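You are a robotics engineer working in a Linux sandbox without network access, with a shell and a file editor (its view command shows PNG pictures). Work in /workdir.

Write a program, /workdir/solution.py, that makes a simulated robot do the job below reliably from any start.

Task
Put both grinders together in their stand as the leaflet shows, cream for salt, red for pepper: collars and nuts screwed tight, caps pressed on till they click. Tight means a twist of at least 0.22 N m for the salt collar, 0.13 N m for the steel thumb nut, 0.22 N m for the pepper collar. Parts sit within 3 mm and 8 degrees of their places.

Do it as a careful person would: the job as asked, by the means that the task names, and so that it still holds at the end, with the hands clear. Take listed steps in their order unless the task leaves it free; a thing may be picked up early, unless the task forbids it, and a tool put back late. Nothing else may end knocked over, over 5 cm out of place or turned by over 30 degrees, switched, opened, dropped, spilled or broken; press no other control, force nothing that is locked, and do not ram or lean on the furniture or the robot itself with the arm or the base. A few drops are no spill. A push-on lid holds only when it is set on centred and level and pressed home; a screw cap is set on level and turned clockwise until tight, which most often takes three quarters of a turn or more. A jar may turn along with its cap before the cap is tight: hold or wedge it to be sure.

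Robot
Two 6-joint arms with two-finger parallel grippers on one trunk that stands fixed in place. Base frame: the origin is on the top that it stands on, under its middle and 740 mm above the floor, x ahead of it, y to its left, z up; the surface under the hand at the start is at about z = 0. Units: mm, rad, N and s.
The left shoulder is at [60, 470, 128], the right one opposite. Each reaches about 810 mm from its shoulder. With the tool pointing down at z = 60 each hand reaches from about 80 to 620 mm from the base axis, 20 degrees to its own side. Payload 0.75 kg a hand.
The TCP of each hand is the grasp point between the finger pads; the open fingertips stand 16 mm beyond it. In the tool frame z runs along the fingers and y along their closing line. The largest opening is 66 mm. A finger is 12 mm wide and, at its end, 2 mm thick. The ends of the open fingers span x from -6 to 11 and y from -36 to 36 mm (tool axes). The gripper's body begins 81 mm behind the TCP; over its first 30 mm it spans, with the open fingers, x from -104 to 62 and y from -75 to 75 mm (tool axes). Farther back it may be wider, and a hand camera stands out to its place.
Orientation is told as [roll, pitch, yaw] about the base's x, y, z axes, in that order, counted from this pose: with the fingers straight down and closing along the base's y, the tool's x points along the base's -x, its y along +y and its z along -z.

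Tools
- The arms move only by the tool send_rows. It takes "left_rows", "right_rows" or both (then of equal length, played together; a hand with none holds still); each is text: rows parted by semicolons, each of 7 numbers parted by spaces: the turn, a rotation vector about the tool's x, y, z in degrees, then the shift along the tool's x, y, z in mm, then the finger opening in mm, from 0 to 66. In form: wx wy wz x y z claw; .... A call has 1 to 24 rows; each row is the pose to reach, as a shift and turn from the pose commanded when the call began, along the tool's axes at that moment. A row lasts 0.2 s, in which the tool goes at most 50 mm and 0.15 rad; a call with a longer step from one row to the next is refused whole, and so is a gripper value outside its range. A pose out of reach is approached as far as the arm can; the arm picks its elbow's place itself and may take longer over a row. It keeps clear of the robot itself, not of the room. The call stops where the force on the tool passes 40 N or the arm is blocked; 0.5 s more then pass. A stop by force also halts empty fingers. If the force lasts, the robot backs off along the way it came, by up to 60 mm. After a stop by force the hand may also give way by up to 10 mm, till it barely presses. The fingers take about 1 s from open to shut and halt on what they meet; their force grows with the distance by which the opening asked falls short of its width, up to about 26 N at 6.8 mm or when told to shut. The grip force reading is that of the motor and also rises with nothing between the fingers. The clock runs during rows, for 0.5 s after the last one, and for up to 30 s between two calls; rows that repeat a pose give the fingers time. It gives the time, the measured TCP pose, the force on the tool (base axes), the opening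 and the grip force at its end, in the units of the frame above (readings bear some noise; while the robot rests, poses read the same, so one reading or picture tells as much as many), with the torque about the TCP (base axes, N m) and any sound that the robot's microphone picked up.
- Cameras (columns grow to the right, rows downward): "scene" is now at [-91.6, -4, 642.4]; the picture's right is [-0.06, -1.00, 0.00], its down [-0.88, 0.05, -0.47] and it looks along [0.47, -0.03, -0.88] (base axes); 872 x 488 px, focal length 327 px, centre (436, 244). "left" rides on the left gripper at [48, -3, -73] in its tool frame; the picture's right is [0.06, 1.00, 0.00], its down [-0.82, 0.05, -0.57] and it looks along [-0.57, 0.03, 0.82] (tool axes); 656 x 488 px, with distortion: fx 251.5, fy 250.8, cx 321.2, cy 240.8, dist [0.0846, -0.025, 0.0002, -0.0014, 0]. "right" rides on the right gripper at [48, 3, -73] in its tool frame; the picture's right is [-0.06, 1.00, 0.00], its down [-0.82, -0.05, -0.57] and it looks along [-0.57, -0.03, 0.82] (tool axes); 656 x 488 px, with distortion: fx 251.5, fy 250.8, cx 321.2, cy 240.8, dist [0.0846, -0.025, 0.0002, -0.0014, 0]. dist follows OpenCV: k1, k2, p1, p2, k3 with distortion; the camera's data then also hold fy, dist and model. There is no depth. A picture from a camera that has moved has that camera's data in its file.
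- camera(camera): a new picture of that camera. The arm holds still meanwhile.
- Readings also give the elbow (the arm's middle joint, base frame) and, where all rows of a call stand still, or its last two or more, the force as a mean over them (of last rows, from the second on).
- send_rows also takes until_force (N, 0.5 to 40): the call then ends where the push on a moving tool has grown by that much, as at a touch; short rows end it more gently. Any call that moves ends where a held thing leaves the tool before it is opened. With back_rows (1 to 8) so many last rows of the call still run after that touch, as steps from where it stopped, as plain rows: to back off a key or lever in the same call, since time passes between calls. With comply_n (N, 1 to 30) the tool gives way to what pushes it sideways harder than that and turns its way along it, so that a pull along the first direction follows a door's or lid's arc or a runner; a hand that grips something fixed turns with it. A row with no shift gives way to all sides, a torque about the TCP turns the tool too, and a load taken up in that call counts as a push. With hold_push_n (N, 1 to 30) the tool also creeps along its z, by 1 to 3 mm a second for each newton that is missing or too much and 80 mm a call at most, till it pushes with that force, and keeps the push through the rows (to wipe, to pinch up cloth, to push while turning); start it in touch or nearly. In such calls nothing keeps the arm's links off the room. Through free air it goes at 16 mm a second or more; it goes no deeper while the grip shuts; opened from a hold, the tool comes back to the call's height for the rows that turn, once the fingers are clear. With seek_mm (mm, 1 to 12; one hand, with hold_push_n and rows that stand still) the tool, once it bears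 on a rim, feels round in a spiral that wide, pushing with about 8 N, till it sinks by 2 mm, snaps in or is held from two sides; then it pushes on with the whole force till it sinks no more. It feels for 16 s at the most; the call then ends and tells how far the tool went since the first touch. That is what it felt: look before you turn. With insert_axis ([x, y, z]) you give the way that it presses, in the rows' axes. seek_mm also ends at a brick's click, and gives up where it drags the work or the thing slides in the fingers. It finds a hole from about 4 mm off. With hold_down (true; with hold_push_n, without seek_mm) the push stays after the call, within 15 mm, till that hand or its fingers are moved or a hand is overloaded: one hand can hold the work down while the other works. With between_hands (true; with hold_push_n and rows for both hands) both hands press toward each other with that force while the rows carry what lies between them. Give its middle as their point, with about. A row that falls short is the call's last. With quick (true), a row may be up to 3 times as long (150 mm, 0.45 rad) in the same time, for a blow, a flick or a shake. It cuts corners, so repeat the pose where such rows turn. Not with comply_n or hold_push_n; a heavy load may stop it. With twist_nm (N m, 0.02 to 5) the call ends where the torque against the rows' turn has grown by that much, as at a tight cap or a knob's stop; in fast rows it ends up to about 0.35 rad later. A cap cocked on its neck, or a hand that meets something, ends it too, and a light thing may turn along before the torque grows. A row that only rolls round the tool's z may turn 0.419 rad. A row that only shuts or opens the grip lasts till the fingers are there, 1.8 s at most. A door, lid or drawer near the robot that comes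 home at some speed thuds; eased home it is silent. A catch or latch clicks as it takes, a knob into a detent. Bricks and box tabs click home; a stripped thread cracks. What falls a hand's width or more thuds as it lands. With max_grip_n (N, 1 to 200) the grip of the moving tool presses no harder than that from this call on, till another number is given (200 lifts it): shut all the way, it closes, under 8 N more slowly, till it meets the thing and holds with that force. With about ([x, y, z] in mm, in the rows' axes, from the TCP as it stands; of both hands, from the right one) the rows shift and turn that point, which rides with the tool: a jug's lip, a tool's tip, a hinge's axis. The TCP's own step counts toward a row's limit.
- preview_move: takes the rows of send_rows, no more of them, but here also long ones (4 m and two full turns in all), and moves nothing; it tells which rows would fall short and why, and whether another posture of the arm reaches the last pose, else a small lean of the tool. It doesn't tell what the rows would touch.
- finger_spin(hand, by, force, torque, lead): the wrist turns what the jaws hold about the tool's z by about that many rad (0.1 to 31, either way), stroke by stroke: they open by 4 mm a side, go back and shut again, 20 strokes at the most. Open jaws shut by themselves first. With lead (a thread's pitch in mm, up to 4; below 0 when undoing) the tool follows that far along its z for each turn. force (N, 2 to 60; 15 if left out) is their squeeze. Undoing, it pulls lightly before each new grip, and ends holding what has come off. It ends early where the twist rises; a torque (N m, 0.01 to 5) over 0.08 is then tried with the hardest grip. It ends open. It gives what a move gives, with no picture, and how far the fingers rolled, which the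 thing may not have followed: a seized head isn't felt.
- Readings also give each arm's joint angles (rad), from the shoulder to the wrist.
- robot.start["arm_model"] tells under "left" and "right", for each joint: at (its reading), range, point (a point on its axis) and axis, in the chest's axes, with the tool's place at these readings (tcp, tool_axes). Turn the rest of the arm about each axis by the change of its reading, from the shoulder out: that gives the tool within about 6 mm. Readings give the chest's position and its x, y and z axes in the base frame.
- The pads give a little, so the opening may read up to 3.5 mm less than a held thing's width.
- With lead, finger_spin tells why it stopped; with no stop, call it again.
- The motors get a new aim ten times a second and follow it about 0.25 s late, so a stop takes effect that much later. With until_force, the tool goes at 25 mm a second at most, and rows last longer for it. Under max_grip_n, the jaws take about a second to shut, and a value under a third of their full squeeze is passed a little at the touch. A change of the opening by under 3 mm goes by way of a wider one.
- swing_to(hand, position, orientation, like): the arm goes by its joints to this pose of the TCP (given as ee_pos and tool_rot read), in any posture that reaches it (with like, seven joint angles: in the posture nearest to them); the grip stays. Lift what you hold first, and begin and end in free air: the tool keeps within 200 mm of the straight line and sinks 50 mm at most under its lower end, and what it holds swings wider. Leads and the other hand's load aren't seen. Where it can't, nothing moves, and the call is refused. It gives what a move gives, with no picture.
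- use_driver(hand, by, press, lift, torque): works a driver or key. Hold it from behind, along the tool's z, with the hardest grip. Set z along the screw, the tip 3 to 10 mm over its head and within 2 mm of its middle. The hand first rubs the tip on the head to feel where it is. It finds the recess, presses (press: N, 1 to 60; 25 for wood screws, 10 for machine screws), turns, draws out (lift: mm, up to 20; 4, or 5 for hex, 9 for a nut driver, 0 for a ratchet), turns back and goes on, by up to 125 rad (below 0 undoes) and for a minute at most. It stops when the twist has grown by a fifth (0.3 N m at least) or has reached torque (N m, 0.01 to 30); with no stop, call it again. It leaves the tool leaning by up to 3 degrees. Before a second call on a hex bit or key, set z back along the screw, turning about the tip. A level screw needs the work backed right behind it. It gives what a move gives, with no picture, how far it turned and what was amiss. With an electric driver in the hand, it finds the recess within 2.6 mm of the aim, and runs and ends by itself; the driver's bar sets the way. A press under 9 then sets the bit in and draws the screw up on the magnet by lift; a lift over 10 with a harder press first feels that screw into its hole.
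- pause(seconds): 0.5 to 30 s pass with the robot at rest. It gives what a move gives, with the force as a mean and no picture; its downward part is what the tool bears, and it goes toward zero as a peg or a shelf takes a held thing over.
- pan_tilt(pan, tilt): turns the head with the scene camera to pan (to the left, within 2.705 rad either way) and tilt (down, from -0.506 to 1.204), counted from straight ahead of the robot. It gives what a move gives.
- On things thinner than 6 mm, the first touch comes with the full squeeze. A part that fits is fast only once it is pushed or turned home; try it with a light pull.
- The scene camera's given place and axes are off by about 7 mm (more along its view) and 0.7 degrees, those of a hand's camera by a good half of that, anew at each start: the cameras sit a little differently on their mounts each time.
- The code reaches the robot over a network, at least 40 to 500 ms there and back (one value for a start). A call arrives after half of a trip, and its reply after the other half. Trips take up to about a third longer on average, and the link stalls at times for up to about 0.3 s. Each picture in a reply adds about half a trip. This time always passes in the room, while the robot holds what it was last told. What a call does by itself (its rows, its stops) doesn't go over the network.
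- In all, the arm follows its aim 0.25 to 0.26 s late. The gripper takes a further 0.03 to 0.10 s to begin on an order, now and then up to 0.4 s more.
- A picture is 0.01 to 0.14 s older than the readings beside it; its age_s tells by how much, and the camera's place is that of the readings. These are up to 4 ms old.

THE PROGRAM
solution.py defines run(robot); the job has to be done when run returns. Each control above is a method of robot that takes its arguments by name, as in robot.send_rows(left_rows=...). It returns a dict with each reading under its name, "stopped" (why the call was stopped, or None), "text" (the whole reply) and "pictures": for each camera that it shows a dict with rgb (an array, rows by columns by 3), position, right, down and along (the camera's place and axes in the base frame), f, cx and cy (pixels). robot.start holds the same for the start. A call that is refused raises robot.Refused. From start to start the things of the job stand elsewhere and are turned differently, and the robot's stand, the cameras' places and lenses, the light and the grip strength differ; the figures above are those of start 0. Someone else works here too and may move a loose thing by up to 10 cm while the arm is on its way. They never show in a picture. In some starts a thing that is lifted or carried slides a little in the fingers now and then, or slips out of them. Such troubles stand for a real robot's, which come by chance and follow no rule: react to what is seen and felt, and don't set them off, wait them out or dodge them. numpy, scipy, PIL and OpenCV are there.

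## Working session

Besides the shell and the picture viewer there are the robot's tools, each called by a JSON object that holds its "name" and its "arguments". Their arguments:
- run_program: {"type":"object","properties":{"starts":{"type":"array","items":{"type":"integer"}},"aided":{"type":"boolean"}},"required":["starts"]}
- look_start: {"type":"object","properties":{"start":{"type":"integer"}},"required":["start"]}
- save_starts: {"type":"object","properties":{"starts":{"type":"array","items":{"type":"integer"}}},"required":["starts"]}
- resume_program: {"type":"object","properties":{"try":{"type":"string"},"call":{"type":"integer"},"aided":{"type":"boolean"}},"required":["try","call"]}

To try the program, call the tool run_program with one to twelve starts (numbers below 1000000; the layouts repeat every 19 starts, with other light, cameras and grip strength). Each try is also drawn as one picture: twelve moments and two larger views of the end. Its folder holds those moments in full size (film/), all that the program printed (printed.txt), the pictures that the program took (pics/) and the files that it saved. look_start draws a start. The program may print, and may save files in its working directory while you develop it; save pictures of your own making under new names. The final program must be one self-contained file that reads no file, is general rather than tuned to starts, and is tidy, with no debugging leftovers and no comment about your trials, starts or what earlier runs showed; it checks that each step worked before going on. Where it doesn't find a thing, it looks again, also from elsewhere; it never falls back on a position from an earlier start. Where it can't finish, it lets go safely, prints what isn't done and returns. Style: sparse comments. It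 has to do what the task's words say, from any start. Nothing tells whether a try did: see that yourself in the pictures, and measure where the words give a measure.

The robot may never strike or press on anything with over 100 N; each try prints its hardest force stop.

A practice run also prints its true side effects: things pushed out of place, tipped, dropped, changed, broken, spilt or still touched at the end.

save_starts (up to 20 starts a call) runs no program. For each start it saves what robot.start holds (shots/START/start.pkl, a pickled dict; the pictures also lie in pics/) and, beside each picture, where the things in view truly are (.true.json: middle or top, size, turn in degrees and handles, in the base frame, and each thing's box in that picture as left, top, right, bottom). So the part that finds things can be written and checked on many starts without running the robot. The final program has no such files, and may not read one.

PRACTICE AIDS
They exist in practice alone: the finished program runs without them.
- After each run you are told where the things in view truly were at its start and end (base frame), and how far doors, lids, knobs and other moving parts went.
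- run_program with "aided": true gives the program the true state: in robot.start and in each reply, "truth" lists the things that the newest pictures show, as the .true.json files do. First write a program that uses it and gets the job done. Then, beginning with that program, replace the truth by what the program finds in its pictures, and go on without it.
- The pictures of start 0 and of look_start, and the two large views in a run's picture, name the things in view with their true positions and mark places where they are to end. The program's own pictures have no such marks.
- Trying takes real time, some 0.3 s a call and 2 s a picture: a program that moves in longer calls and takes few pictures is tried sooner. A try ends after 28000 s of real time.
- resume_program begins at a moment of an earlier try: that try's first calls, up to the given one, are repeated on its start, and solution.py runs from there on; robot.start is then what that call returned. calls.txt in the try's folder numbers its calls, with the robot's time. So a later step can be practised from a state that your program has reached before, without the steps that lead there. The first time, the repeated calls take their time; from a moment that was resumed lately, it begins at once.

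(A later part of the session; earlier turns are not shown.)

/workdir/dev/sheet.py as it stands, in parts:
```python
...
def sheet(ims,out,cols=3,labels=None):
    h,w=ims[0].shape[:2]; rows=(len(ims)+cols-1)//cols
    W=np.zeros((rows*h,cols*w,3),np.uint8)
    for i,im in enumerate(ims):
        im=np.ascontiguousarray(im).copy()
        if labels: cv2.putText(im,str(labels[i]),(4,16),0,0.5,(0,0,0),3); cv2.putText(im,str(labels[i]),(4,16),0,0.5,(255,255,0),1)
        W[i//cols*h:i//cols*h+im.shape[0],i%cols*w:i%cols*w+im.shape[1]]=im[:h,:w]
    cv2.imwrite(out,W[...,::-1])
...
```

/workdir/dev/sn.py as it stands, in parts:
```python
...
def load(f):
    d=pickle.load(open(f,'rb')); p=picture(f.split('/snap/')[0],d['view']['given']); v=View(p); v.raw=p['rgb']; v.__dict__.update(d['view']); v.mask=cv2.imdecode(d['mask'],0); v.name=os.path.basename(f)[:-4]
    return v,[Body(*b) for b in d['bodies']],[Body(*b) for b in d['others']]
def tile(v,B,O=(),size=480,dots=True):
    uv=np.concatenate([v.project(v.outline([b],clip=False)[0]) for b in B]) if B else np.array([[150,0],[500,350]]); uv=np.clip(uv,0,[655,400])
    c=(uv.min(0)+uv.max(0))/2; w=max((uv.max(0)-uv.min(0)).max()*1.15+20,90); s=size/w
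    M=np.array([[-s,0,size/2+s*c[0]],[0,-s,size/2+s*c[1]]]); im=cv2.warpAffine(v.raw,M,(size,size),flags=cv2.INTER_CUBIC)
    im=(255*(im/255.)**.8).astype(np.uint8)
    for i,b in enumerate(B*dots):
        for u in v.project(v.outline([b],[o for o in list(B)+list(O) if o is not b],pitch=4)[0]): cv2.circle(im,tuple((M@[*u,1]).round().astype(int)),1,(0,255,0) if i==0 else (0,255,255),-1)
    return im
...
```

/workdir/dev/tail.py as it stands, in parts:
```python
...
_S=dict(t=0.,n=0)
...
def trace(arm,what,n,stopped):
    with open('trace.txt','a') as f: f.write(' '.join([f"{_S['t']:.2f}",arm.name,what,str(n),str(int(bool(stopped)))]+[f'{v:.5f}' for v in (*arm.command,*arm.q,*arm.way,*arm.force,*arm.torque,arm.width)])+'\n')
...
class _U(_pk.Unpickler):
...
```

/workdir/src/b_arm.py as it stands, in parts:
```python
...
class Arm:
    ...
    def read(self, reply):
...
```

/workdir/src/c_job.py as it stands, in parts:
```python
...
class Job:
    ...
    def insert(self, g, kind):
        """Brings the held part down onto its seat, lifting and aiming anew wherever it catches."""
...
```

```bash
cd /workdir && for s in 3 12; do echo "== $s"; awk '/CK salthead/{f=1} f' runs/017_start$s/notes.txt | cut -c1-190 | head -52; done
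```

```text
== 3
356 CK salthead
358   go [ 1.1 -0.7  0.4 -0.0  0.0  0.1] dq [-4.7  1.3 -3.0  0.3  1.4 -4.0] F [ 1.3 -0.2  1.7] 6
358 pick salt washer [ 68.5 238.0  11.0] [0.4 0.1 0.0] 0.69 yaw 0.00 lean 0.00
360   go [-0.2 -0.7 -0.7  0.2  0.1  0.2] dq [ 2.1  6.8 -3.9 -1.5  1.1  2.3] F [ 0.6 -1.2  1.1] 3
361   go [-0.2  0.3  0.3  0.0  0.0  0.1] dq [ 0.4 -2.0  0.5  0.3  1.5 -0.8] F [-0.4  0.0  1.7] 1
362 gripped 15.80 miss [-0.2  0.3  0.3] seen [-0.2  0.9  0.2] in hand [ 1.4 -0.1 16.4] 0.77
366   go [ 0.8  0.2  0.1  0.0 -0.0 -0.1] dq [-1.5  0.2 -0.6 -0.9  0.5 -3.0] F [-0.8  2.3 -1.3] 14
366 inspect far 15.80 in hand [ 2.9 -0.3 16.8] ax[-0.1  0.1] 0.35 target [-0.2 -0.4  0.0] 0.51
367   go [ 0.4 -0.4  0.5 -0.4 -0.0 -0.0] dq [ 0.1 -0.0 -1.5  1.0 -1.0 -0.2] F [ 0.1 -0.4  0.7] 2
368   go [-0.0  0.3  1.0 -0.1 -0.0 -0.0] dq [ 1.2 -3.0  1.0 -2.6 -0.4  1.5] F [ 0.3 -0.1  0.6] 1
368 inspect near 15.80 in hand [ 2.1 -0.1 15.5] ax[-0.6 -0.0] 0.58 target [-0.1 -0.2 -0.0] 0.51
368    off [1.0 1.4 0.0] 133.48 probe 0
369   go [ 0.1 -0.2 -2.3  0.1  0.9 -0.0] dq [-0.3  8.8 -5.0  1.4  6.0 -1.0] F [-0.1  0.7 -0.2] 1
369    off [-0.2 -0.2  0.0] 131.19 probe 0
370   go [ 0.1 -1.0  1.2  0.6  1.0 -0.0] dq [ 0.6 -6.7  5.6 -0.0 -9.7  0.6] F [-0.2 -0.7  0.1] 3
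370    foot [ -0.2  -0.9 123.2] for 122 F 0.30
371   go [ 0.2 -1.0  0.3  1.3  1.1 -0.0] dq [ 0.4 -1.7  1.1 -1.3 -0.5  0.5] F [0.3 0.4 1.3] 1
371    foot [ -0.2  -0.7 118.4] for 118 F 1.50
372   go [ 0.2 -0.2  0.7 -0.0  0.1 -0.0] dq [-1.1  0.7 -3.4  1.6  3.0 -2.3] F [ 1.0 -3.7  0.4] 1
372    foot [  0.2  -0.3 114.7] for 114 F 0.60
373   go [ 0.2 -0.3  3.5 -0.4 -0.0  0.0] dq [ 0.1 -4.1 -6.1 -0.2  6.0  0.4] F [ 1.3 -1.8  3.4] 1
373    foot [  0.2  -0.3 114.5] for 111 F 3.60
374   go [ 0.1 -0.6  6.7 -1.0 -0.2  0.0] dq [  0.7 -14.5  -1.4  -0.8  -1.9   0.9] F [-0.7  1.7 15.3] 1
374    foot [  0.2  -0.8 114.7] for 108 F 15.50
374 peck washer [  0.2  -0.8 114.7] rest 114
377   go [-0.1 -0.4 -1.4  0.1  0.0 -0.0] dq [ 1.0  3.1  0.1 -0.5 -1.3  0.5] F [ 0.1 -0.6 -1.8] 3
378   go [-0.4  0.6  1.3  0.0 -0.1  0.1] dq [ 0.7 -2.6 -0.7 -0.6  3.7  1.1] F [-2.0  2.6 -1.6] 2
378 measure salt washer [  3.3   1.9 124.2] ax[2.4 0.0] 0.33 group 0.28 [4.0 1.6 9.6] seat 114
382 SOUND ['heard: thud']
382   go [-0.4 -1.0  0.4 -0.2 -0.1  0.0] dq [ 2.8 -0.9 -0.5  0.1 -3.1  3.4] F [ 0.0 -0.5  0.7] 10
382 CK saltwasher
382 preview [ 64.1 319.6  20.0] 0.00 row 2 (row 2: the arm would meet the robot's body; short by 72.0 mm and 0.0 rad; no clear posture reaches the last pose from here)
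382 preview [ 64.0 319.5  20.0] -0.26 row 2 (row 2: the arm would meet the robot's body; short by 67.0 mm and 0.0 rad; no clear posture reaches the last pose from here; it does with the tool
382 preview [ 64.0 319.8  20.0] 0.26 row 2 (row 2: the arm would meet the robot's body; short by 69.0 mm and 0.0 rad; no clear posture reaches the last pose from here; it does with the tool 
382 preview [ 64.0 319.4  20.0] -0.52 row 2 (row 2: the arm would meet the robot's body; short by 50.0 mm and 0.0 rad; no clear posture reaches the last pose from here; it does with the tool
382 preview [ 64.0 319.9  20.0] 0.52 row 2 (row 2: the arm would meet the robot's body; short by 70.0 mm and 0.0 rad; no clear posture reaches the last pose from here; it does with the tool 
382 preview [ 63.9 319.3  20.0] -0.79 row 2 (row 2: the arm would meet the robot's body; short by 30.0 mm and 0.0 rad; no clear posture reaches the last pose from here; it does with the tool
382 preview [ 63.9 320.0  20.0] 0.79 row 2 (row 2: the arm would meet the robot's body; short by 63.0 mm and 0.0 rad; no clear posture reaches the last pose from here; it does with the tool 
382 preview [ 63.8 319.2  20.0] -1.05 row 2 (row 2: the arm would meet the robot's body; short by 20.0 mm and 0.0 rad; no clear posture reaches the last pose from here; it does with the tool
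382 preview [ 63.8 320.1  20.0] 1.05 row 2 (row 2: the arm would meet the robot's body; short by 53.0 mm and 0.0 rad; no clear posture reaches the last pose from here; it does with the tool 
386   go [ 0.7  1.2 -0.7  0.1  0.1  0.0] dq [-6.2 -2.0  3.9  1.1 -0.4 -6.2] F [ 0.3 -0.6  1.5] 13
386 pick salt nut [ 65.6 315.6   4.0] [-0.1  6.4 -0.2] 0.60 yaw -1.31 lean 0.00
388   go [-0.3 -0.0 -0.6  0.2  0.1 -0.3] dq [-0.2  5.3 -0.7  2.1 -1.2 -3.1] F [0.1 0.0 1.3] 3
389   go [-0.5 -0.3  0.4  0.2  0.1 -0.3] dq [ 1.4  2.7 -3.6  2.1  4.4 -5.5] F [ 0.7 -0.8  1.5] 1
390 gripped 19.50 miss [-0.5 -0.3  0.4] seen [0.1 0.4 0.3] in hand [ 0.3  0.0 18.8] 0.70
395   go [ 0.2  0.4  1.0 -0.0  0.1 -0.2] dq [-1.2 -1.3 -1.6  1.2  2.9 -4.0] F [-0.6  3.5 -0.6] 19
395 inspect far 19.50 in hand [ 0.5 -0.3 18.3] ax[-1.1 -0.4] 0.51 target [-7.4  7.7 -0.0] 0.22
397   go [-1.0 -0.7  0.1  0.0  0.0  0.0] dq [ 4.7  0.8 -1.0 -0.2  1.0  5.5] F [-0.6  0.2 -0.1] 9
400   go [ 2.3 -1.2  1.3  0.3 -0.2 -0.1] dq [-5.3 -6.2  4.4 -1.8 -4.2 -3.6] F [-1.4 -2.8 -1.5] 9
402   go [-0.2 -1.1  1.0  0.0 -0.0 -0.3] dq [-0.3 -4.7  3.9 -0.0  0.2  5.5] F [-1.1 -3.8 -1.9] 5
402 find stand []
404   go [ 2.2  0.1  1.4  0.3 -0.1 -0.2] dq [-4.3 -0.5 -4.1 -0.9 -0.4 -0.1] F [-0.2 -4.9 -2.5] 6
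== 12
331 CK salthead
333   go [ 1.0 -2.6  1.6 -0.1  0.1  0.2] dq [ -6.6   4.1 -10.4   2.2   4.9  -4.1] F [-0.7 -0.4  1.6] 6
333 pick salt washer [ 58.1 247.1  11.0] [ 0.0  1.2 -0.0] 0.75 yaw -0.00 lean 0.00
334   go [-0.0 -0.7 -0.6  0.0  0.1  0.1] dq [-1.4  4.6 -2.0  2.1 -1.8 -0.4] F [0.2 0.3 0.7] 3
335   go [-0.0  0.8  0.4  0.0  0.1  0.2] dq [-0.3 -3.4  1.6  0.6  2.6  0.9] F [ 0.5 -1.3  0.5] 1
336 gripped 15.90 miss [-0.0  0.8  0.4] seen [ 0.1  1.3 -0.1] in hand [ 0.3 -0.0 17.0] 0.68
340   go [-1.1 -0.5  1.1 -0.5  0.1 -0.1] dq [ 1.4 -5.4  4.5  2.6 -7.7  0.2] F [-1.1  3.6 -0.9] 15
340 inspect far 15.90 in hand [ 0.6  0.1 16.8] ax[-0.7  0.1] 0.58 target [0.3 0.1 0.0] 0.60
341   go [ 1.4 -0.7 -0.4 -0.0 -0.1 -0.1] dq [-0.7  4.7 -5.8 -2.5  2.3 -0.4] F [ 1.1 -0.3  1.9] 2
342   go [ 0.5  0.3 -0.8  0.1 -0.0 -0.1] dq [ 0.7 -0.1  2.6 -4.2 -1.8  0.4] F [-0.2 -0.6  0.7] 1
342 inspect near 15.90 in hand [ 0.6 -0.1 16.9] ax[-1.4  0.1] 0.61 target [0.2 0.1 0.1] 0.59
342    off [0.2 0.9 0.0] 130.03 probe 0
343   go [-0.2 -0.0 -0.8  0.1  1.0 -0.1] dq [ 0.4  2.1 -0.5  1.4  1.1 -0.2] F [-0.1 -0.6  1.1] 1
343    off [-0.5  0.0  0.0] 129.19 probe 0
344   go [-0.2 -0.5  1.7  0.6  1.1 -0.1] dq [-0.1 -5.2  2.1  0.7 -3.5 -0.4] F [0.9 0.5 0.0] 1
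344    foot [ -0.6  -0.3 123.7] for 122 F -1.10
345   go [ 0.1 -0.9  0.9  1.1  1.2 -0.0] dq [-0.8 -2.1  0.4  0.8 -1.6  0.9] F [-1.0  0.6  0.4] 1
345    foot [ -0.3  -0.6 118.9] for 118 F -0.70
346   go [ 0.7 -0.5  0.1  0.1  0.1 -0.0] dq [-2.2  3.6 -5.7  1.8  4.2 -3.4] F [ 0.9 -3.2  0.6] 1
346    foot [  0.7  -0.5 114.1] for 114 F -0.50
346   go [ 0.0 -0.3  2.7 -0.4  0.2 -0.0] dq [-0.0 -7.0  1.7  0.5 -3.8 -0.1] F [ 1.9 -4.1  2.4] 1
346    foot [ -0.0  -0.4 113.7] for 111 F 1.30
347   go [ 0.0 -0.4  5.4 -0.7  0.1  0.0] dq [ 0.2 -9.8 -3.2 -0.3  1.5  0.9] F [ 1.5 -1.7 11.6] 1
347    foot [ -0.0  -0.6 113.4] for 108 F 10.50
347 peck washer [ -0.0  -0.6 113.4] rest 114
350   go [ 0.3  0.2 -3.2  0.3  0.1  0.1] dq [-0.1  4.3  4.2 -1.0 -3.4  0.7] F [ 0.2 -1.1 -2.5] 3
352   go [-0.2  0.7  2.1 -0.1  0.1 -0.1] dq [-0.7 -3.4 -1.9  1.7  4.7 -1.9] F [-1.7  2.7 -0.5] 2
352 measure salt washer [  2.5   1.2 123.9] ax[1.0 0.1] 0.34 group 0.18 [2.4 1.6 9.6] seat 114
355   go [ 5.7 -1.0  6.9 -0.9 -0.9  0.2] dq [-12.8  -8.4 -15.8  -5.4   2.4  -7.1] F [-0.2  4.7 21.0] 11
355 CK saltwasher
355 preview [ 62.2 328.2  20.0] 0.00 row 1, 2 (row 1: the arm would meet the robot's body; short by 9.0 mm and 0.0 rad; no clear posture reaches the last pose from here)
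355 preview [ 62.1 328.1  20.0] -0.26 row 1, 2 (row 1: the arm would meet the robot's body; short by 7.0 mm and 0.017 rad; no clear posture reaches the last pose from here)
355 preview [ 62.1 328.3  20.0] 0.26 row 1, 2 (row 1: the arm would meet the robot's body; short by 7.0 mm and 0.017 rad; no clear posture reaches the last pose from here)
355 preview [ 62.1 328.0  20.0] -0.52 row 2 (row 2: the arm would meet the robot's body; short by 75.0 mm and 0.0 rad; no clear posture reaches the last pose from here)
355 preview [ 62.1 328.5  20.0] 0.52 row 1, 2 (row 1: the arm would meet the robot's body; short by 6.0 mm and 0.017 rad; no clear posture reaches the last pose from here)
355 preview [ 62.0 327.9  20.0] -0.79 row 2 (row 2: the arm would meet the robot's body; short by 53.0 mm and 0.0 rad; no clear posture reaches the last pose from here; it does with the tool
355 preview [ 62.0 328.6  20.0] 0.79 row 2 (row 2: the arm would meet the robot's body; short by 70.0 mm and 0.0 rad; no clear posture reaches the last pose from here)
355 preview [ 61.9 327.8  20.0] -1.05 row 2 (row 2: the arm would meet the robot's body; short by 40.0 mm and 0.0 rad; no clear posture reaches the last pose from here; it does with the tool
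355 preview [ 61.9 328.6  20.0] 1.05 row 2 (row 2: the arm would meet the robot's body; short by 56.0 mm and 0.0 rad; no clear posture reaches the last pose from here; it does with the tool 
355 preview [ 61.8 327.7  20.0] -1.31 row 2 (row 2: the arm would meet the robot's body; short by 15.0 mm and 0.0 rad; no clear posture reaches the last pose from here; it does with the tool
355 preview [ 61.8 328.7  20.0] 1.31 row 2 (row 2: the arm would meet the robot's body; short by 26.0 mm and 0.0 rad; no clear posture reaches the last pose from here; it does with the tool 
359 STOP stopped in row 9 (left hand): the force on the tool passed its limit at 45 N (the readings F [-2.8  1.3 -1.1] T [-7.0  0.0 -5.0]
360 MISHAP the left arm was stopped
360 preview [ 62.2 328.2  20.0] 0.00 row 1, 2 (row 1: the arm would meet the robot's body; short by 7.0 mm and 0.035 rad; no clear posture reaches the last pose from here)
360 preview [ 62.1 328.1  20.0] -0.26 row 1, 2 (row 1: the arm would meet the robot's body; short by 8.0 mm and 0.035 rad; no clear posture reaches the last pose from here)
360 preview [ 62.1 328.3  20.0] 0.26 row 1, 2 (row 1: the arm would meet the robot's body; short by 7.0 mm and 0.052 rad; no clear posture reaches the last pose from here)
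360 preview [ 62.1 328.0  20.0] -0.52 row 1, 2 (row 1: the arm would meet the robot's body; short by 5.0 mm and 0.0 rad; no clear posture reaches the last pose from here)
360 preview [ 62.1 328.5  20.0] 0.52 row 1, 2 (row 1: the arm would meet the robot's body; short by 8.0 mm and 0.087 rad; no clear posture reaches the last pose from here)
360 preview [ 62.0 327.9  20.0] -0.79 row 2 (row 2: the arm would meet the robot's body; short by 59.0 mm and 0.0 rad; no clear posture reaches the last pose from here; it does with the tool
360 preview [ 62.0 328.6  20.0] 0.79 row 2 (row 2: the arm would meet the robot's body; short by 73.0 mm and 0.0 rad; no clear posture reaches the last pose from here)
360 preview [ 61.9 327.8  20.0] -1.05 row 2 (row 2: the arm would meet the robot's body; short by 38.0 mm and 0.0 rad; no clear posture reaches the last pose from here; it does with the tool
360 preview [ 61.9 328.6  20.0] 1.05 row 2 (row 2: the arm would meet the robot's body; short by 56.0 mm and 0.0 rad; no clear posture reaches the last pose from here; it does with the tool 
```

View /workdir/runs/017_start12/film.png

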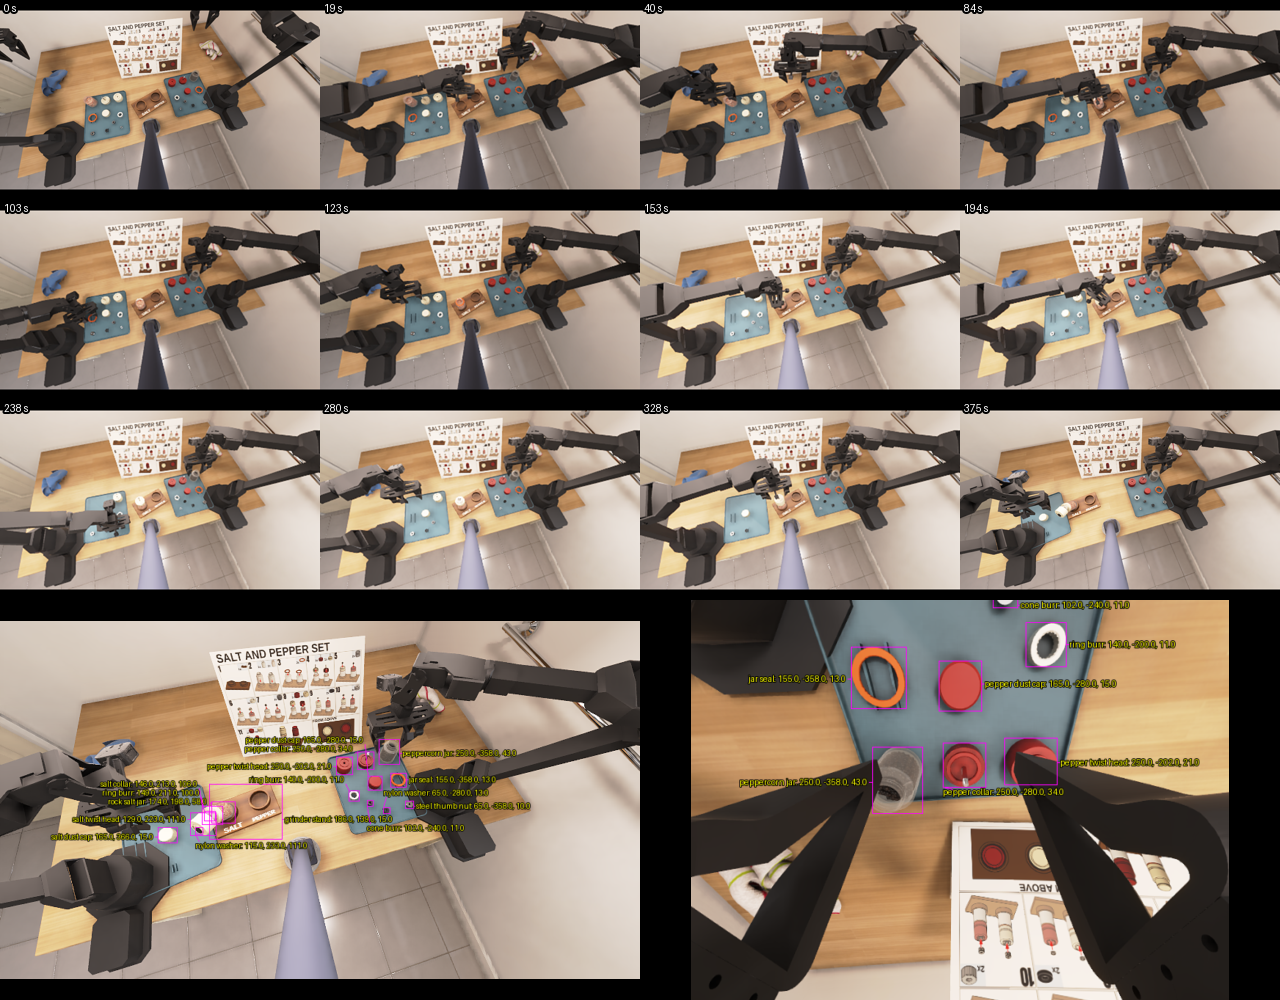

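```bash
cd /workdir && cat > dev/ms.py <<'E'
import sys,glob; sys.path.insert(0,'/workdir/dev')
from sn import *
# ms.py run:pattern:slice ...
T=[];N=[]
for a in sys.argv[1:]:
    if a in('nodots','full'): continue
    r,p,*sl=a.split(':'); run=glob.glob(f'runs/{r}')[0]
    F=sorted({f for q in p.split(',') for f in glob.glob(f'{run}/snap/*{q}*.pkl')})
    if sl: F=F[slice(*[int(x) if x else None for x in sl])]
    for f in F:
        x=load(f); T.append(x); N.append(r.split('_start')[1]+' '+x[0].name)
T=T[:20]; cols=3 if len(T)<=6 else 4 if len(T)<=12 else 5
sheet([tile(x[0],[] if 'full' in sys.argv else x[1],x[2],size=1500//cols,dots='nodots' not in sys.argv) for x in T],'pics/a.png',cols,N)
E
python3 dev/ms.py 017_start3:measure_washer 017_start12:measure_washer 017_start8:measure_washer 017_start4:measure_washer 017_start1:measure_washer 017_start7:measure_washer full
```

```text
(no output)
```

View /workdir/pics/a.png

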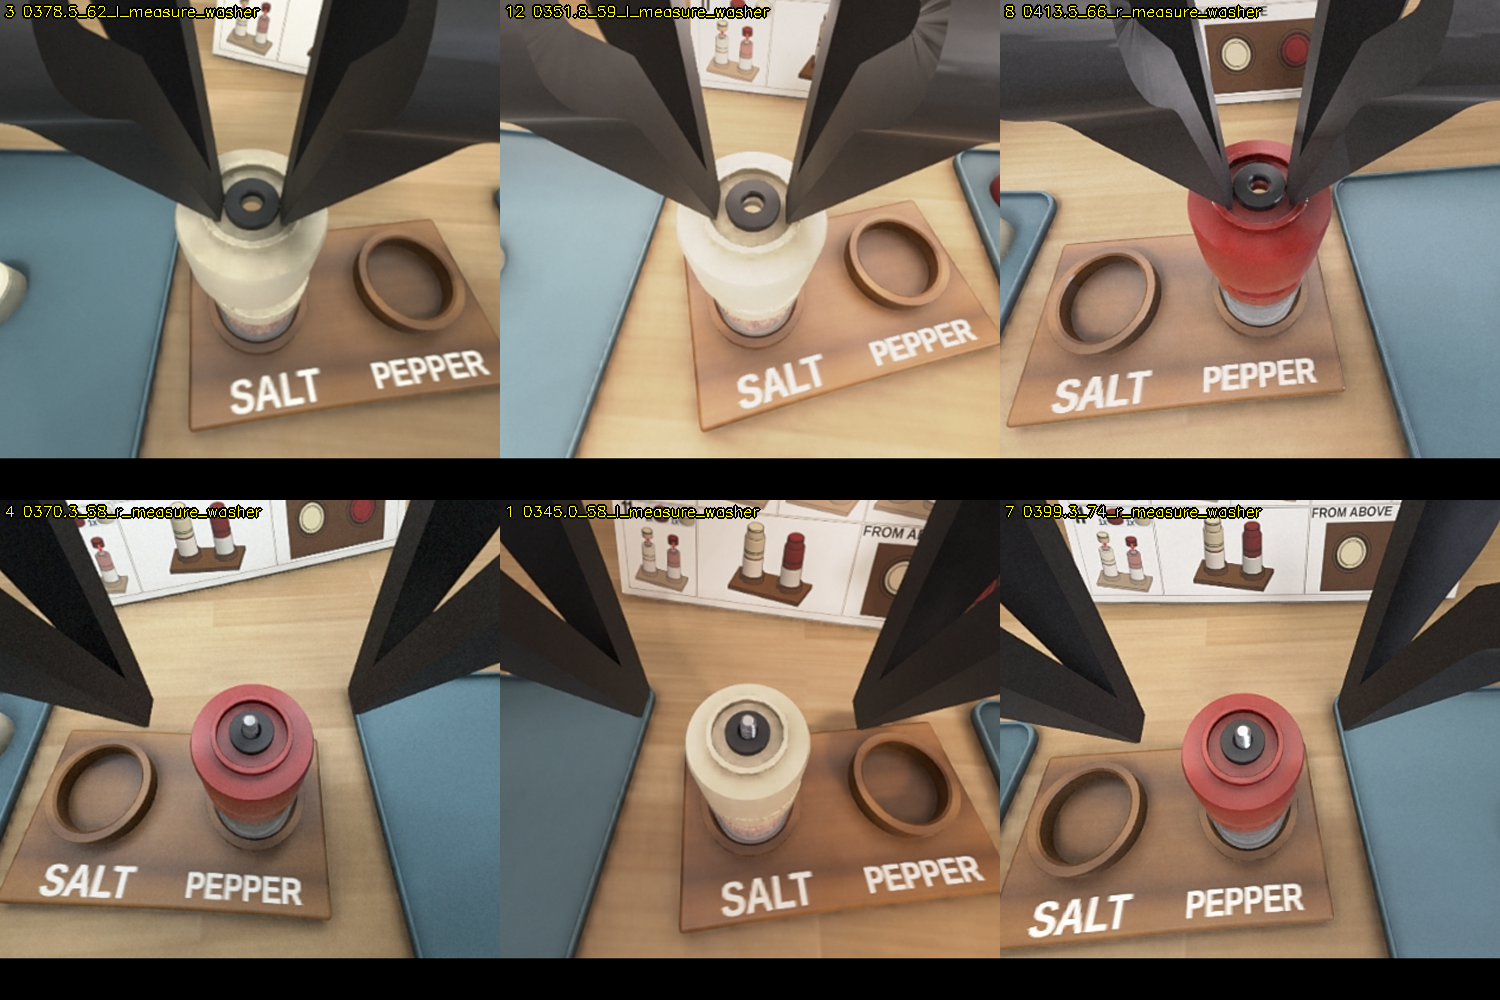

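```bash
cd /workdir && awk '$1>=366 && $1<=430' runs/017_start1/notes.txt | cut -c1-170; python3 - <<'E'
import sys,pickle,glob; sys.path.insert(0,'/workdir/dev')
import numpy as np
np.set_printoptions(precision=4,suppress=True,linewidth=200)
L=[l.split() for l in open('/workdir/runs/017_start1/trace.txt')]
for l in L:
    if 377<float(l[0])<400: v=np.array(l[5:],float); print(l[:5],v[:6],v[6:12],v[18:21],v[-1])
E
```

```text
366   go [ 0.6 -1.7  5.2  1.0  1.4  0.1] dq [ -1.2 -10.1  -1.5   0.0   0.9   0.7] F [-0.2  2.8  8.0] 1
366    foot [  0.2  -1.4 124.2] for 119 F 7.50
366 peck nut [  0.2  -1.4 124.2] rest 122.50
366 CK saltnutdown
366   bear [-1.4  1.0  7.8] for [0.0 0.0 6.6] [205.4  21.0 137.8]
367   bear [0.0 0.4 7.0] for [0.0 0.0 6.6] [204.9  21.7 137.6]
370 turn 1.45 [ -0.6   2.9 123.8] F [-1.5  1.4  4.5] T [-8.0 -3.0  1.0] 19.10 True
375 measure salt nut [  0.0   0.0 124.0] ax[-0.2 -0.2] 0.71 group 0.54 [-0.8 -1.6  0.0] seat 118
376 regrip 19.80 [ 1.6  0.6 18.6]
377   bear [-0.2  1.3  7.6] for [0.0 0.0 6.6] [204.3  21.3 137.5]
378   bear [-0.3  0.7  5.3] for [0.0 0.0 6.6] [204.3  21.4 137.5]
385 turn 4.34 [  0.8   5.4 123.8] F [-0.6  0.7  3.1] T [-7.0 -2.0  4.0] 19.80 True
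389 measure salt nut [  0.0  -0.1 123.4] ax[-0.5 -0.1] 0.70 group 0.58 [-0.8  0.8 -0.8] seat 118
390 regrip 19.50 [ 1.4  0.9 19.2]
391   bear [-1.2  1.9  8.3] for [0.0 0.0 6.6] [203.1  23.7 137.6]
392   bear [-0.2 -0.3  4.0] for [0.0 0.0 6.6] [202.9  24.1 137.7]
398 turn 7.24 [ -0.4   7.5 122.9] F [-1.0  0.8  0.2] T [-9.0 -5.0  3.0] 19.10 True
402 measure salt nut [  0.0   0.3 123.6] ax[-0.3 -0.2] 0.74 group 0.51 [-3.2  4.0  1.6] seat 118
404   go [-0.0 -1.3 -1.5 -0.0 -0.3  0.1] dq [ 3.0  3.5 -0.4 -4.8 -4.9  5.2] F [ 1.0 -4.2  0.5] 1
404   go [ 1.6  0.2 -1.3  0.1 -0.3 -0.1] dq [-3.8 -1.8  7.3  0.3 -9.7 -5.5] F [ 0.5 -1.0 -1.2] 1
405 regrip 19.80 [ 1.7  1.8 19.7]
406   bear [-1.0 -0.6  5.1] for [0.0 0.0 6.6] [201.5  27.6 138.1]
407   bear [-0.9  0.8  3.6] for [0.0 0.0 6.6] [201.0  28.2 138.1]
412 turn 10.13 [  2.8   6.2 122.8] F [-0.6  1.3  2.5] T [-10.0  -8.0   2.0] 19.80 True
417 measure salt nut [ -0.1  -0.0 122.7] ax[ 0.1 -0.3] 0.69 group 0.56 [ 0.0  0.0 -0.8] seat 118
418 regrip 19.80 [ 2.0  0.8 20.0]
419   bear [-0.5  0.9  7.0] for [0.0 0.0 6.6] [201.0  28.1 137.6]
426 turn 13.03 [  2.2   6.0 121.7] F [-0.8  0.8  5.8] T [ -9.0 -12.0  -1.0] 19.10 True
430 measure salt nut [  0.1   0.1 122.4] ax[ 0.1 -0.2] 0.73 group 0.58 [ 0.0  0.0 -0.8] seat 118
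['377.80', 'left', 'send', '2', '0'] [ 1.2981  0.4139  1.2384 -0.1061  1.5142  2.749 ] [ 1.298   0.4192  1.2384 -0.109   1.5083  2.7494] [ 1.1 -1.7  5.8] 19.8
['384.60', 'left', 'send', '23', '0'] [ 1.2981  0.4139  1.2384 -0.1061  1.5142 -0.1528] [ 1.2972  0.4195  1.2385 -0.1059  1.5142 -0.1451] [ 0.8 -1.7  3.6] 19.8
['385.40', 'left', 'swing', '0', '0'] [ 1.2974  0.4013  1.231  -0.1067  1.5125 -0.1452] [ 1.2973  0.4192  1.2393 -0.106   1.5132 -0.1489] [-0.2 -0.1  0.5] 19.8
['386.40', 'left', 'send', '1', '0'] [ 1.2974  0.4013  1.231  -0.1067  1.5125 -0.1452] [ 1.2973  0.4195  1.2385 -0.106   1.5138 -0.1489] [ 0.4  0.3 -0.9] 26.7
['388.60', 'left', 'send', '8', '0'] [ 1.2974  0.4013  1.231  -0.1067  1.5125  2.7505] [ 1.2973  0.4184  1.2392 -0.1066  1.5121  2.7443] [-0.4 -1.2  0. ] 26.7
['389.80', 'left', 'send', '1', '0'] [ 1.2974  0.4013  1.231  -0.1067  1.5125  2.7505] [ 1.2973  0.4189  1.2384 -0.1065  1.5126  2.7463] [-0.3  0.9  0.1] 19.5
['390.80', 'left', 'send', '2', '0'] [ 1.2981  0.4158  1.2418 -0.1038  1.5213  2.7505] [ 1.2975  0.4177  1.2408 -0.1056  1.5174  2.7482] [ 0.2 -0.5  8.8] 19.5
['391.70', 'left', 'send', '2', '0'] [ 1.2987  0.4011  1.2418 -0.1027  1.526   2.7505] [ 1.2971  0.4181  1.2399 -0.1045  1.5206  2.7475] [ 1.2 -2.7  4.5] 19.5
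['398.50', 'left', 'send', '23', '0'] [ 1.2987  0.4011  1.2418 -0.1027  1.526  -0.1507] [ 1.2976  0.4166  1.2445 -0.1019  1.5246 -0.1478] [ 0.4 -1.6  0.7] 19.1
['399.30', 'left', 'swing', '0', '0'] [ 1.2978  0.3985  1.237  -0.1027  1.5229 -0.1478] [ 1.2977  0.4169  1.2441 -0.102   1.5247 -0.1487] [ 0.8  0.2 -1.1] 19.1
```

```bash
cd /workdir && grep -v "  go" runs/017_start6/notes.txt | cut -c1-250 | head -30; python3 dev/ms.py 017_start6:find_jar:0:4 full
```

```text
2 mount [ 3.9  5.6  0.2 -0.0  0.0 -0.0] 1.00
4 mount [-0.2 -1.4 -1.4  0.0  0.0 -0.0] 0.97
49 calibration 26 5 [1.7 1.1 0.9 0.7 0.6 0.4 0.3] [ 0.3 -0.1 -0.1  0.4 -1.0 -0.3]
49 calibration 31 6 [1.3 0.9 0.8 0.6 0.5 0.3 0.3 0.3] [-1.9 -0.9 -0.1  4.9  0.4 -1.9]
49 spring [ 56.1 157.1   4.1] 0.63
49 cone [ 94.9 194.5   3.6] 0.85
49 washer [ 60.0 236.0  10.2] 0.69
49 nut [ 64.3 313.8   4.0] 0.68
49 jar [ 230.7 -349.5    4.5] 0.51
49 spring [ 97.7 -52.4  12.3] 0.44
49 cone [  80.6 -234.9    3.5] 0.88
49 washer [  44.3 -275.4   10.2] 0.60
49 nut [  46.2 -352.8    4.4] 0.73
78 CK survey
88 find jar [(np.float64(0.25), array([245.2, 228.2,   9.7])), (np.float64(0.2), array([54.0, 37.8, -0.7])), (np.float64(0.16), array([ 64.9, 394.6,  -2.6])), (np.float64(0.13), array([126.9, 416.3,   9.6]))]
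88 MISHAP the jar cannot be found
100 find jar [(np.float64(0.25), array([54.0, 91.5,  1.6])), (np.float64(0.23), array([245.5, 225.0,  10.4])), (np.float64(0.15), array([ 64.4, 394.3,  -0.8])), (np.float64(0.15), array([148.9, 439.3,   8.5]))]
100 MISHAP the jar cannot be found
112 find jar [(np.float64(0.23), array([245.7, 224.8,   9.6])), (np.float64(0.19), array([54.5, 92.1, 10.2])), (np.float64(0.14), array([ 64.8, 393.8,   0.1])), (np.float64(0.13), array([148.6, 437.0,  10.7]))]
112 MISHAP the jar cannot be found
```

View /workdir/pics/a.png

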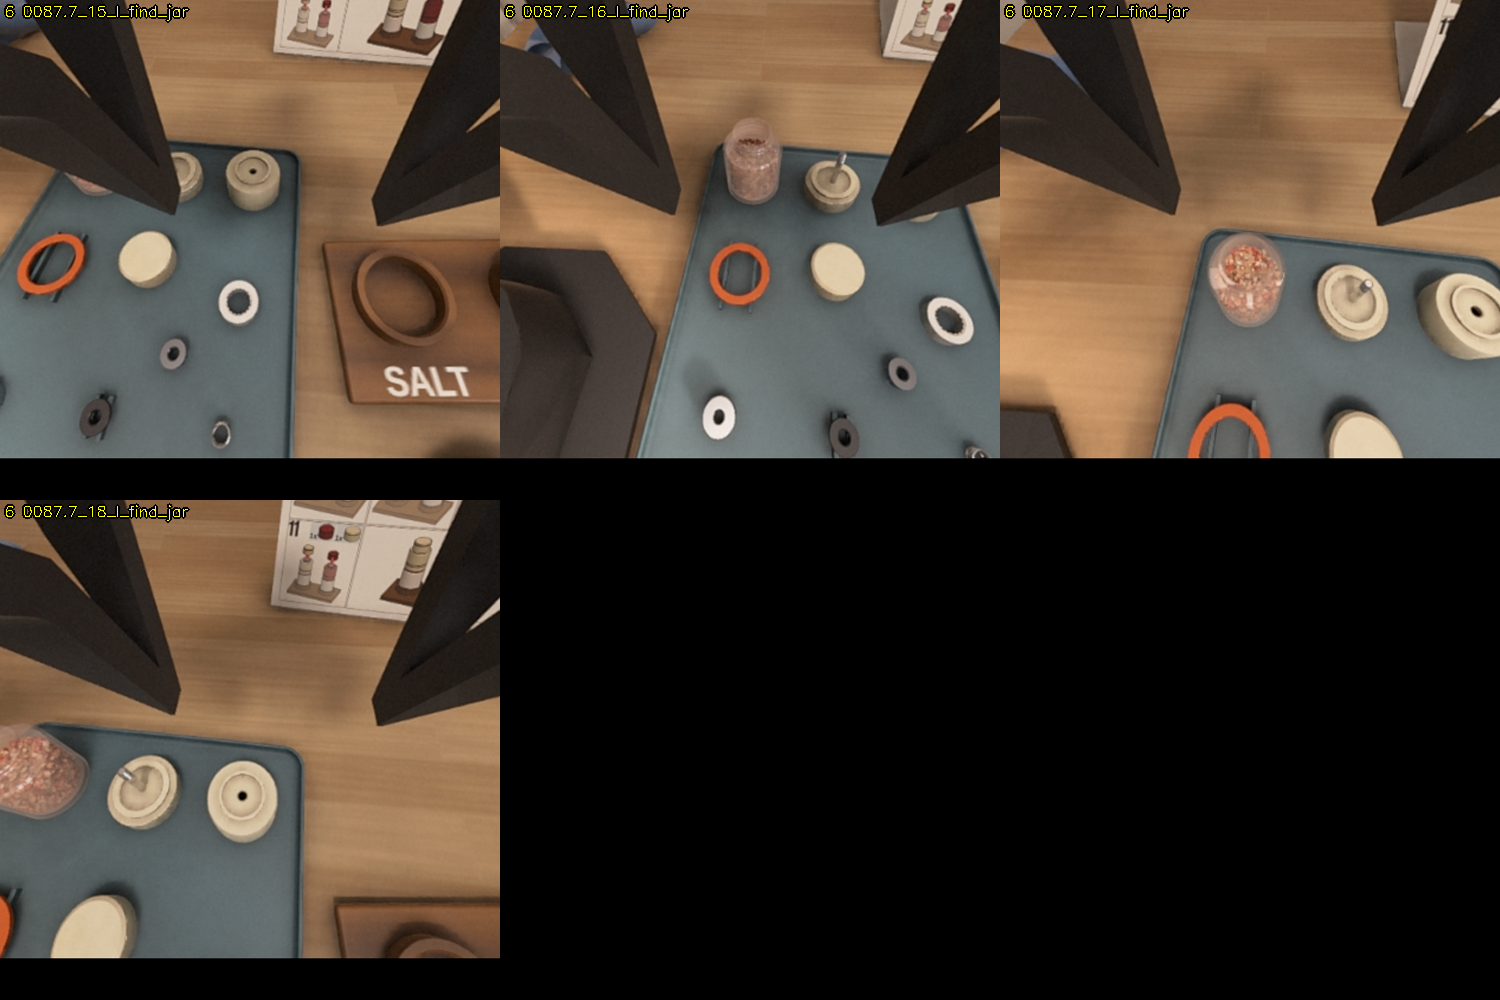

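```bash
cd /workdir && cat dev/tv.py | head -60; cat > dev/ck.py <<'E'
import sys,glob,os; os.chdir('/workdir'); sys.path.insert(0,'/workdir')
src=''.join(open(f).read() for f in('src/a_vision.py','src/b_arm.py','src/c_job.py','dev/tail.py'))
exec(compile(src,'sol','exec'))
def note(*a): print(*map(_f,a))
def snap(*a): pass
def ck(run,tag):
    _S['robot']=None
    return _U(open(sorted(glob.glob(f'runs/{run}/ck_*_{tag}.pkl'))[-1],'rb')).load()
if __name__=='__main__':
    j=ck(*sys.argv[1:3])
    for g in j.grinders:
        print(g.name,'well',g.well.at,np.degrees(g.arm.error[:6]),g.arm.error[10:13],g.arm.error[16:])
        for k,b in g.loose.items(): print('  ',k,b.at)
E
python3 dev/ck.py 017_start6 survey
```

```text
import os; os.environ['OPENBLAS_NUM_THREADS']='1'
import sys,time,pickle; sys.path.insert(0,'dev'); sys.path.insert(0,'src')
from a_vision import *
from sheet import *
np.set_printoptions(precision=2,suppress=True,linewidth=170)
def nom(h): t,R=MOUNTS[h]; return pose(t,Rotation.from_matrix(R).as_matrix())
def overlay(v,bodies,s=2,others=()):
    im=cv2.resize(v.image,None,fx=s,fy=s,interpolation=cv2.INTER_CUBIC)
    for b in bodies:
        for u in v.project(v.outline([b],[o for o in list(bodies)+list(others) if o is not b])[0]): cv2.circle(im,tuple(((u+.5)*s).astype(int)),1,(0,255,0),-1)
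    return im
if __name__=='__main__':
  import geo
  for r in (9,1,17):
    P=pics(f'runs/005_start{r}'); B=geo.scene(r)
    for h,s in (('left',1),('right',-1)):
        E=[e for e in P if e['cam']==h]; t=time.time()
        m,q=find_mount(View(E[0]['pic']),nom(h),66); print(r,h,gap(m,nom(h))*[1,1,1,57,57,57],q,geo.MOUNT[r,h][:3],round(time.time()-t,2))
        for e in [e for e in E if e['tag']=='tray' and e['p'][2]>150 and e['p'][0]>170][:2]:
            v=View(e['pic']); v.mask_fingers(m,66); v.T=v.given@inverse(nom(h))@m; t=time.time(); out=[]
            for k in ('jar','collar','head','seal','cap','ring','well'):
                hue={'jar':'salt' if s>0 else 'pepper','seal':'orange','ring':'grey','well':'wood'}.get(k,'cream' if s>0 else 'red')
                f=search([v],Body(k,hue),(0,-130 if s>0 else -450),(340,420 if s>0 else 100),[4])
                tr=[p for kk,p in B if kk==k]
                out.append(k+' '+' '.join(f'{sc:.2f}@{min(norm((b.at-p)[:2]) for p in tr):.0f}' for sc,b in f[:2]))
            print('   ',' | '.join(out),round(time.time()-t,1),round(v.grain,2))
salt well [142.4  32.0   0.0] [ 0.3 -0.1 -0.1  0.4 -1.0 -0.3] [0.9 0.1 0.2] [ 0.5  1.1 -0.7]
   collar [264.3 314.8   4.0]
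   head [240.4 148.6   4.0]
   seal [153.9 309.2  11.0]
   cap [159.8 231.0   4.0]
   ring [130.6 152.5   4.0]
   spring [ 56.1 157.1   4.0]
   cone [ 94.9 194.5   4.0]
   washer [ 60.0 236.0  11.0]
   nut [ 64.3 313.8   4.0]
pepper well [151.5 -71.5   0.0] [-1.9 -0.9 -0.1  4.9  0.4 -1.9] [ 0.6  0.0 -0.0] [ 1.0 -1.2  0.1]
   collar [ 229.2 -271.6    4.0]
   head [ 227.5 -193.6    4.0]
   seal [ 135.9 -351.6   11.0]
   cap [ 144.2 -273.4    4.0]
   ring [ 117.6 -194.1    4.0]
   jar [ 230.7 -349.5    4.0]
   spring [ 97.7 -52.4   4.0]
   cone [  80.6 -234.9    4.0]
   washer [  44.3 -275.4   11.0]
   nut [  46.2 -352.8    4.0]
```

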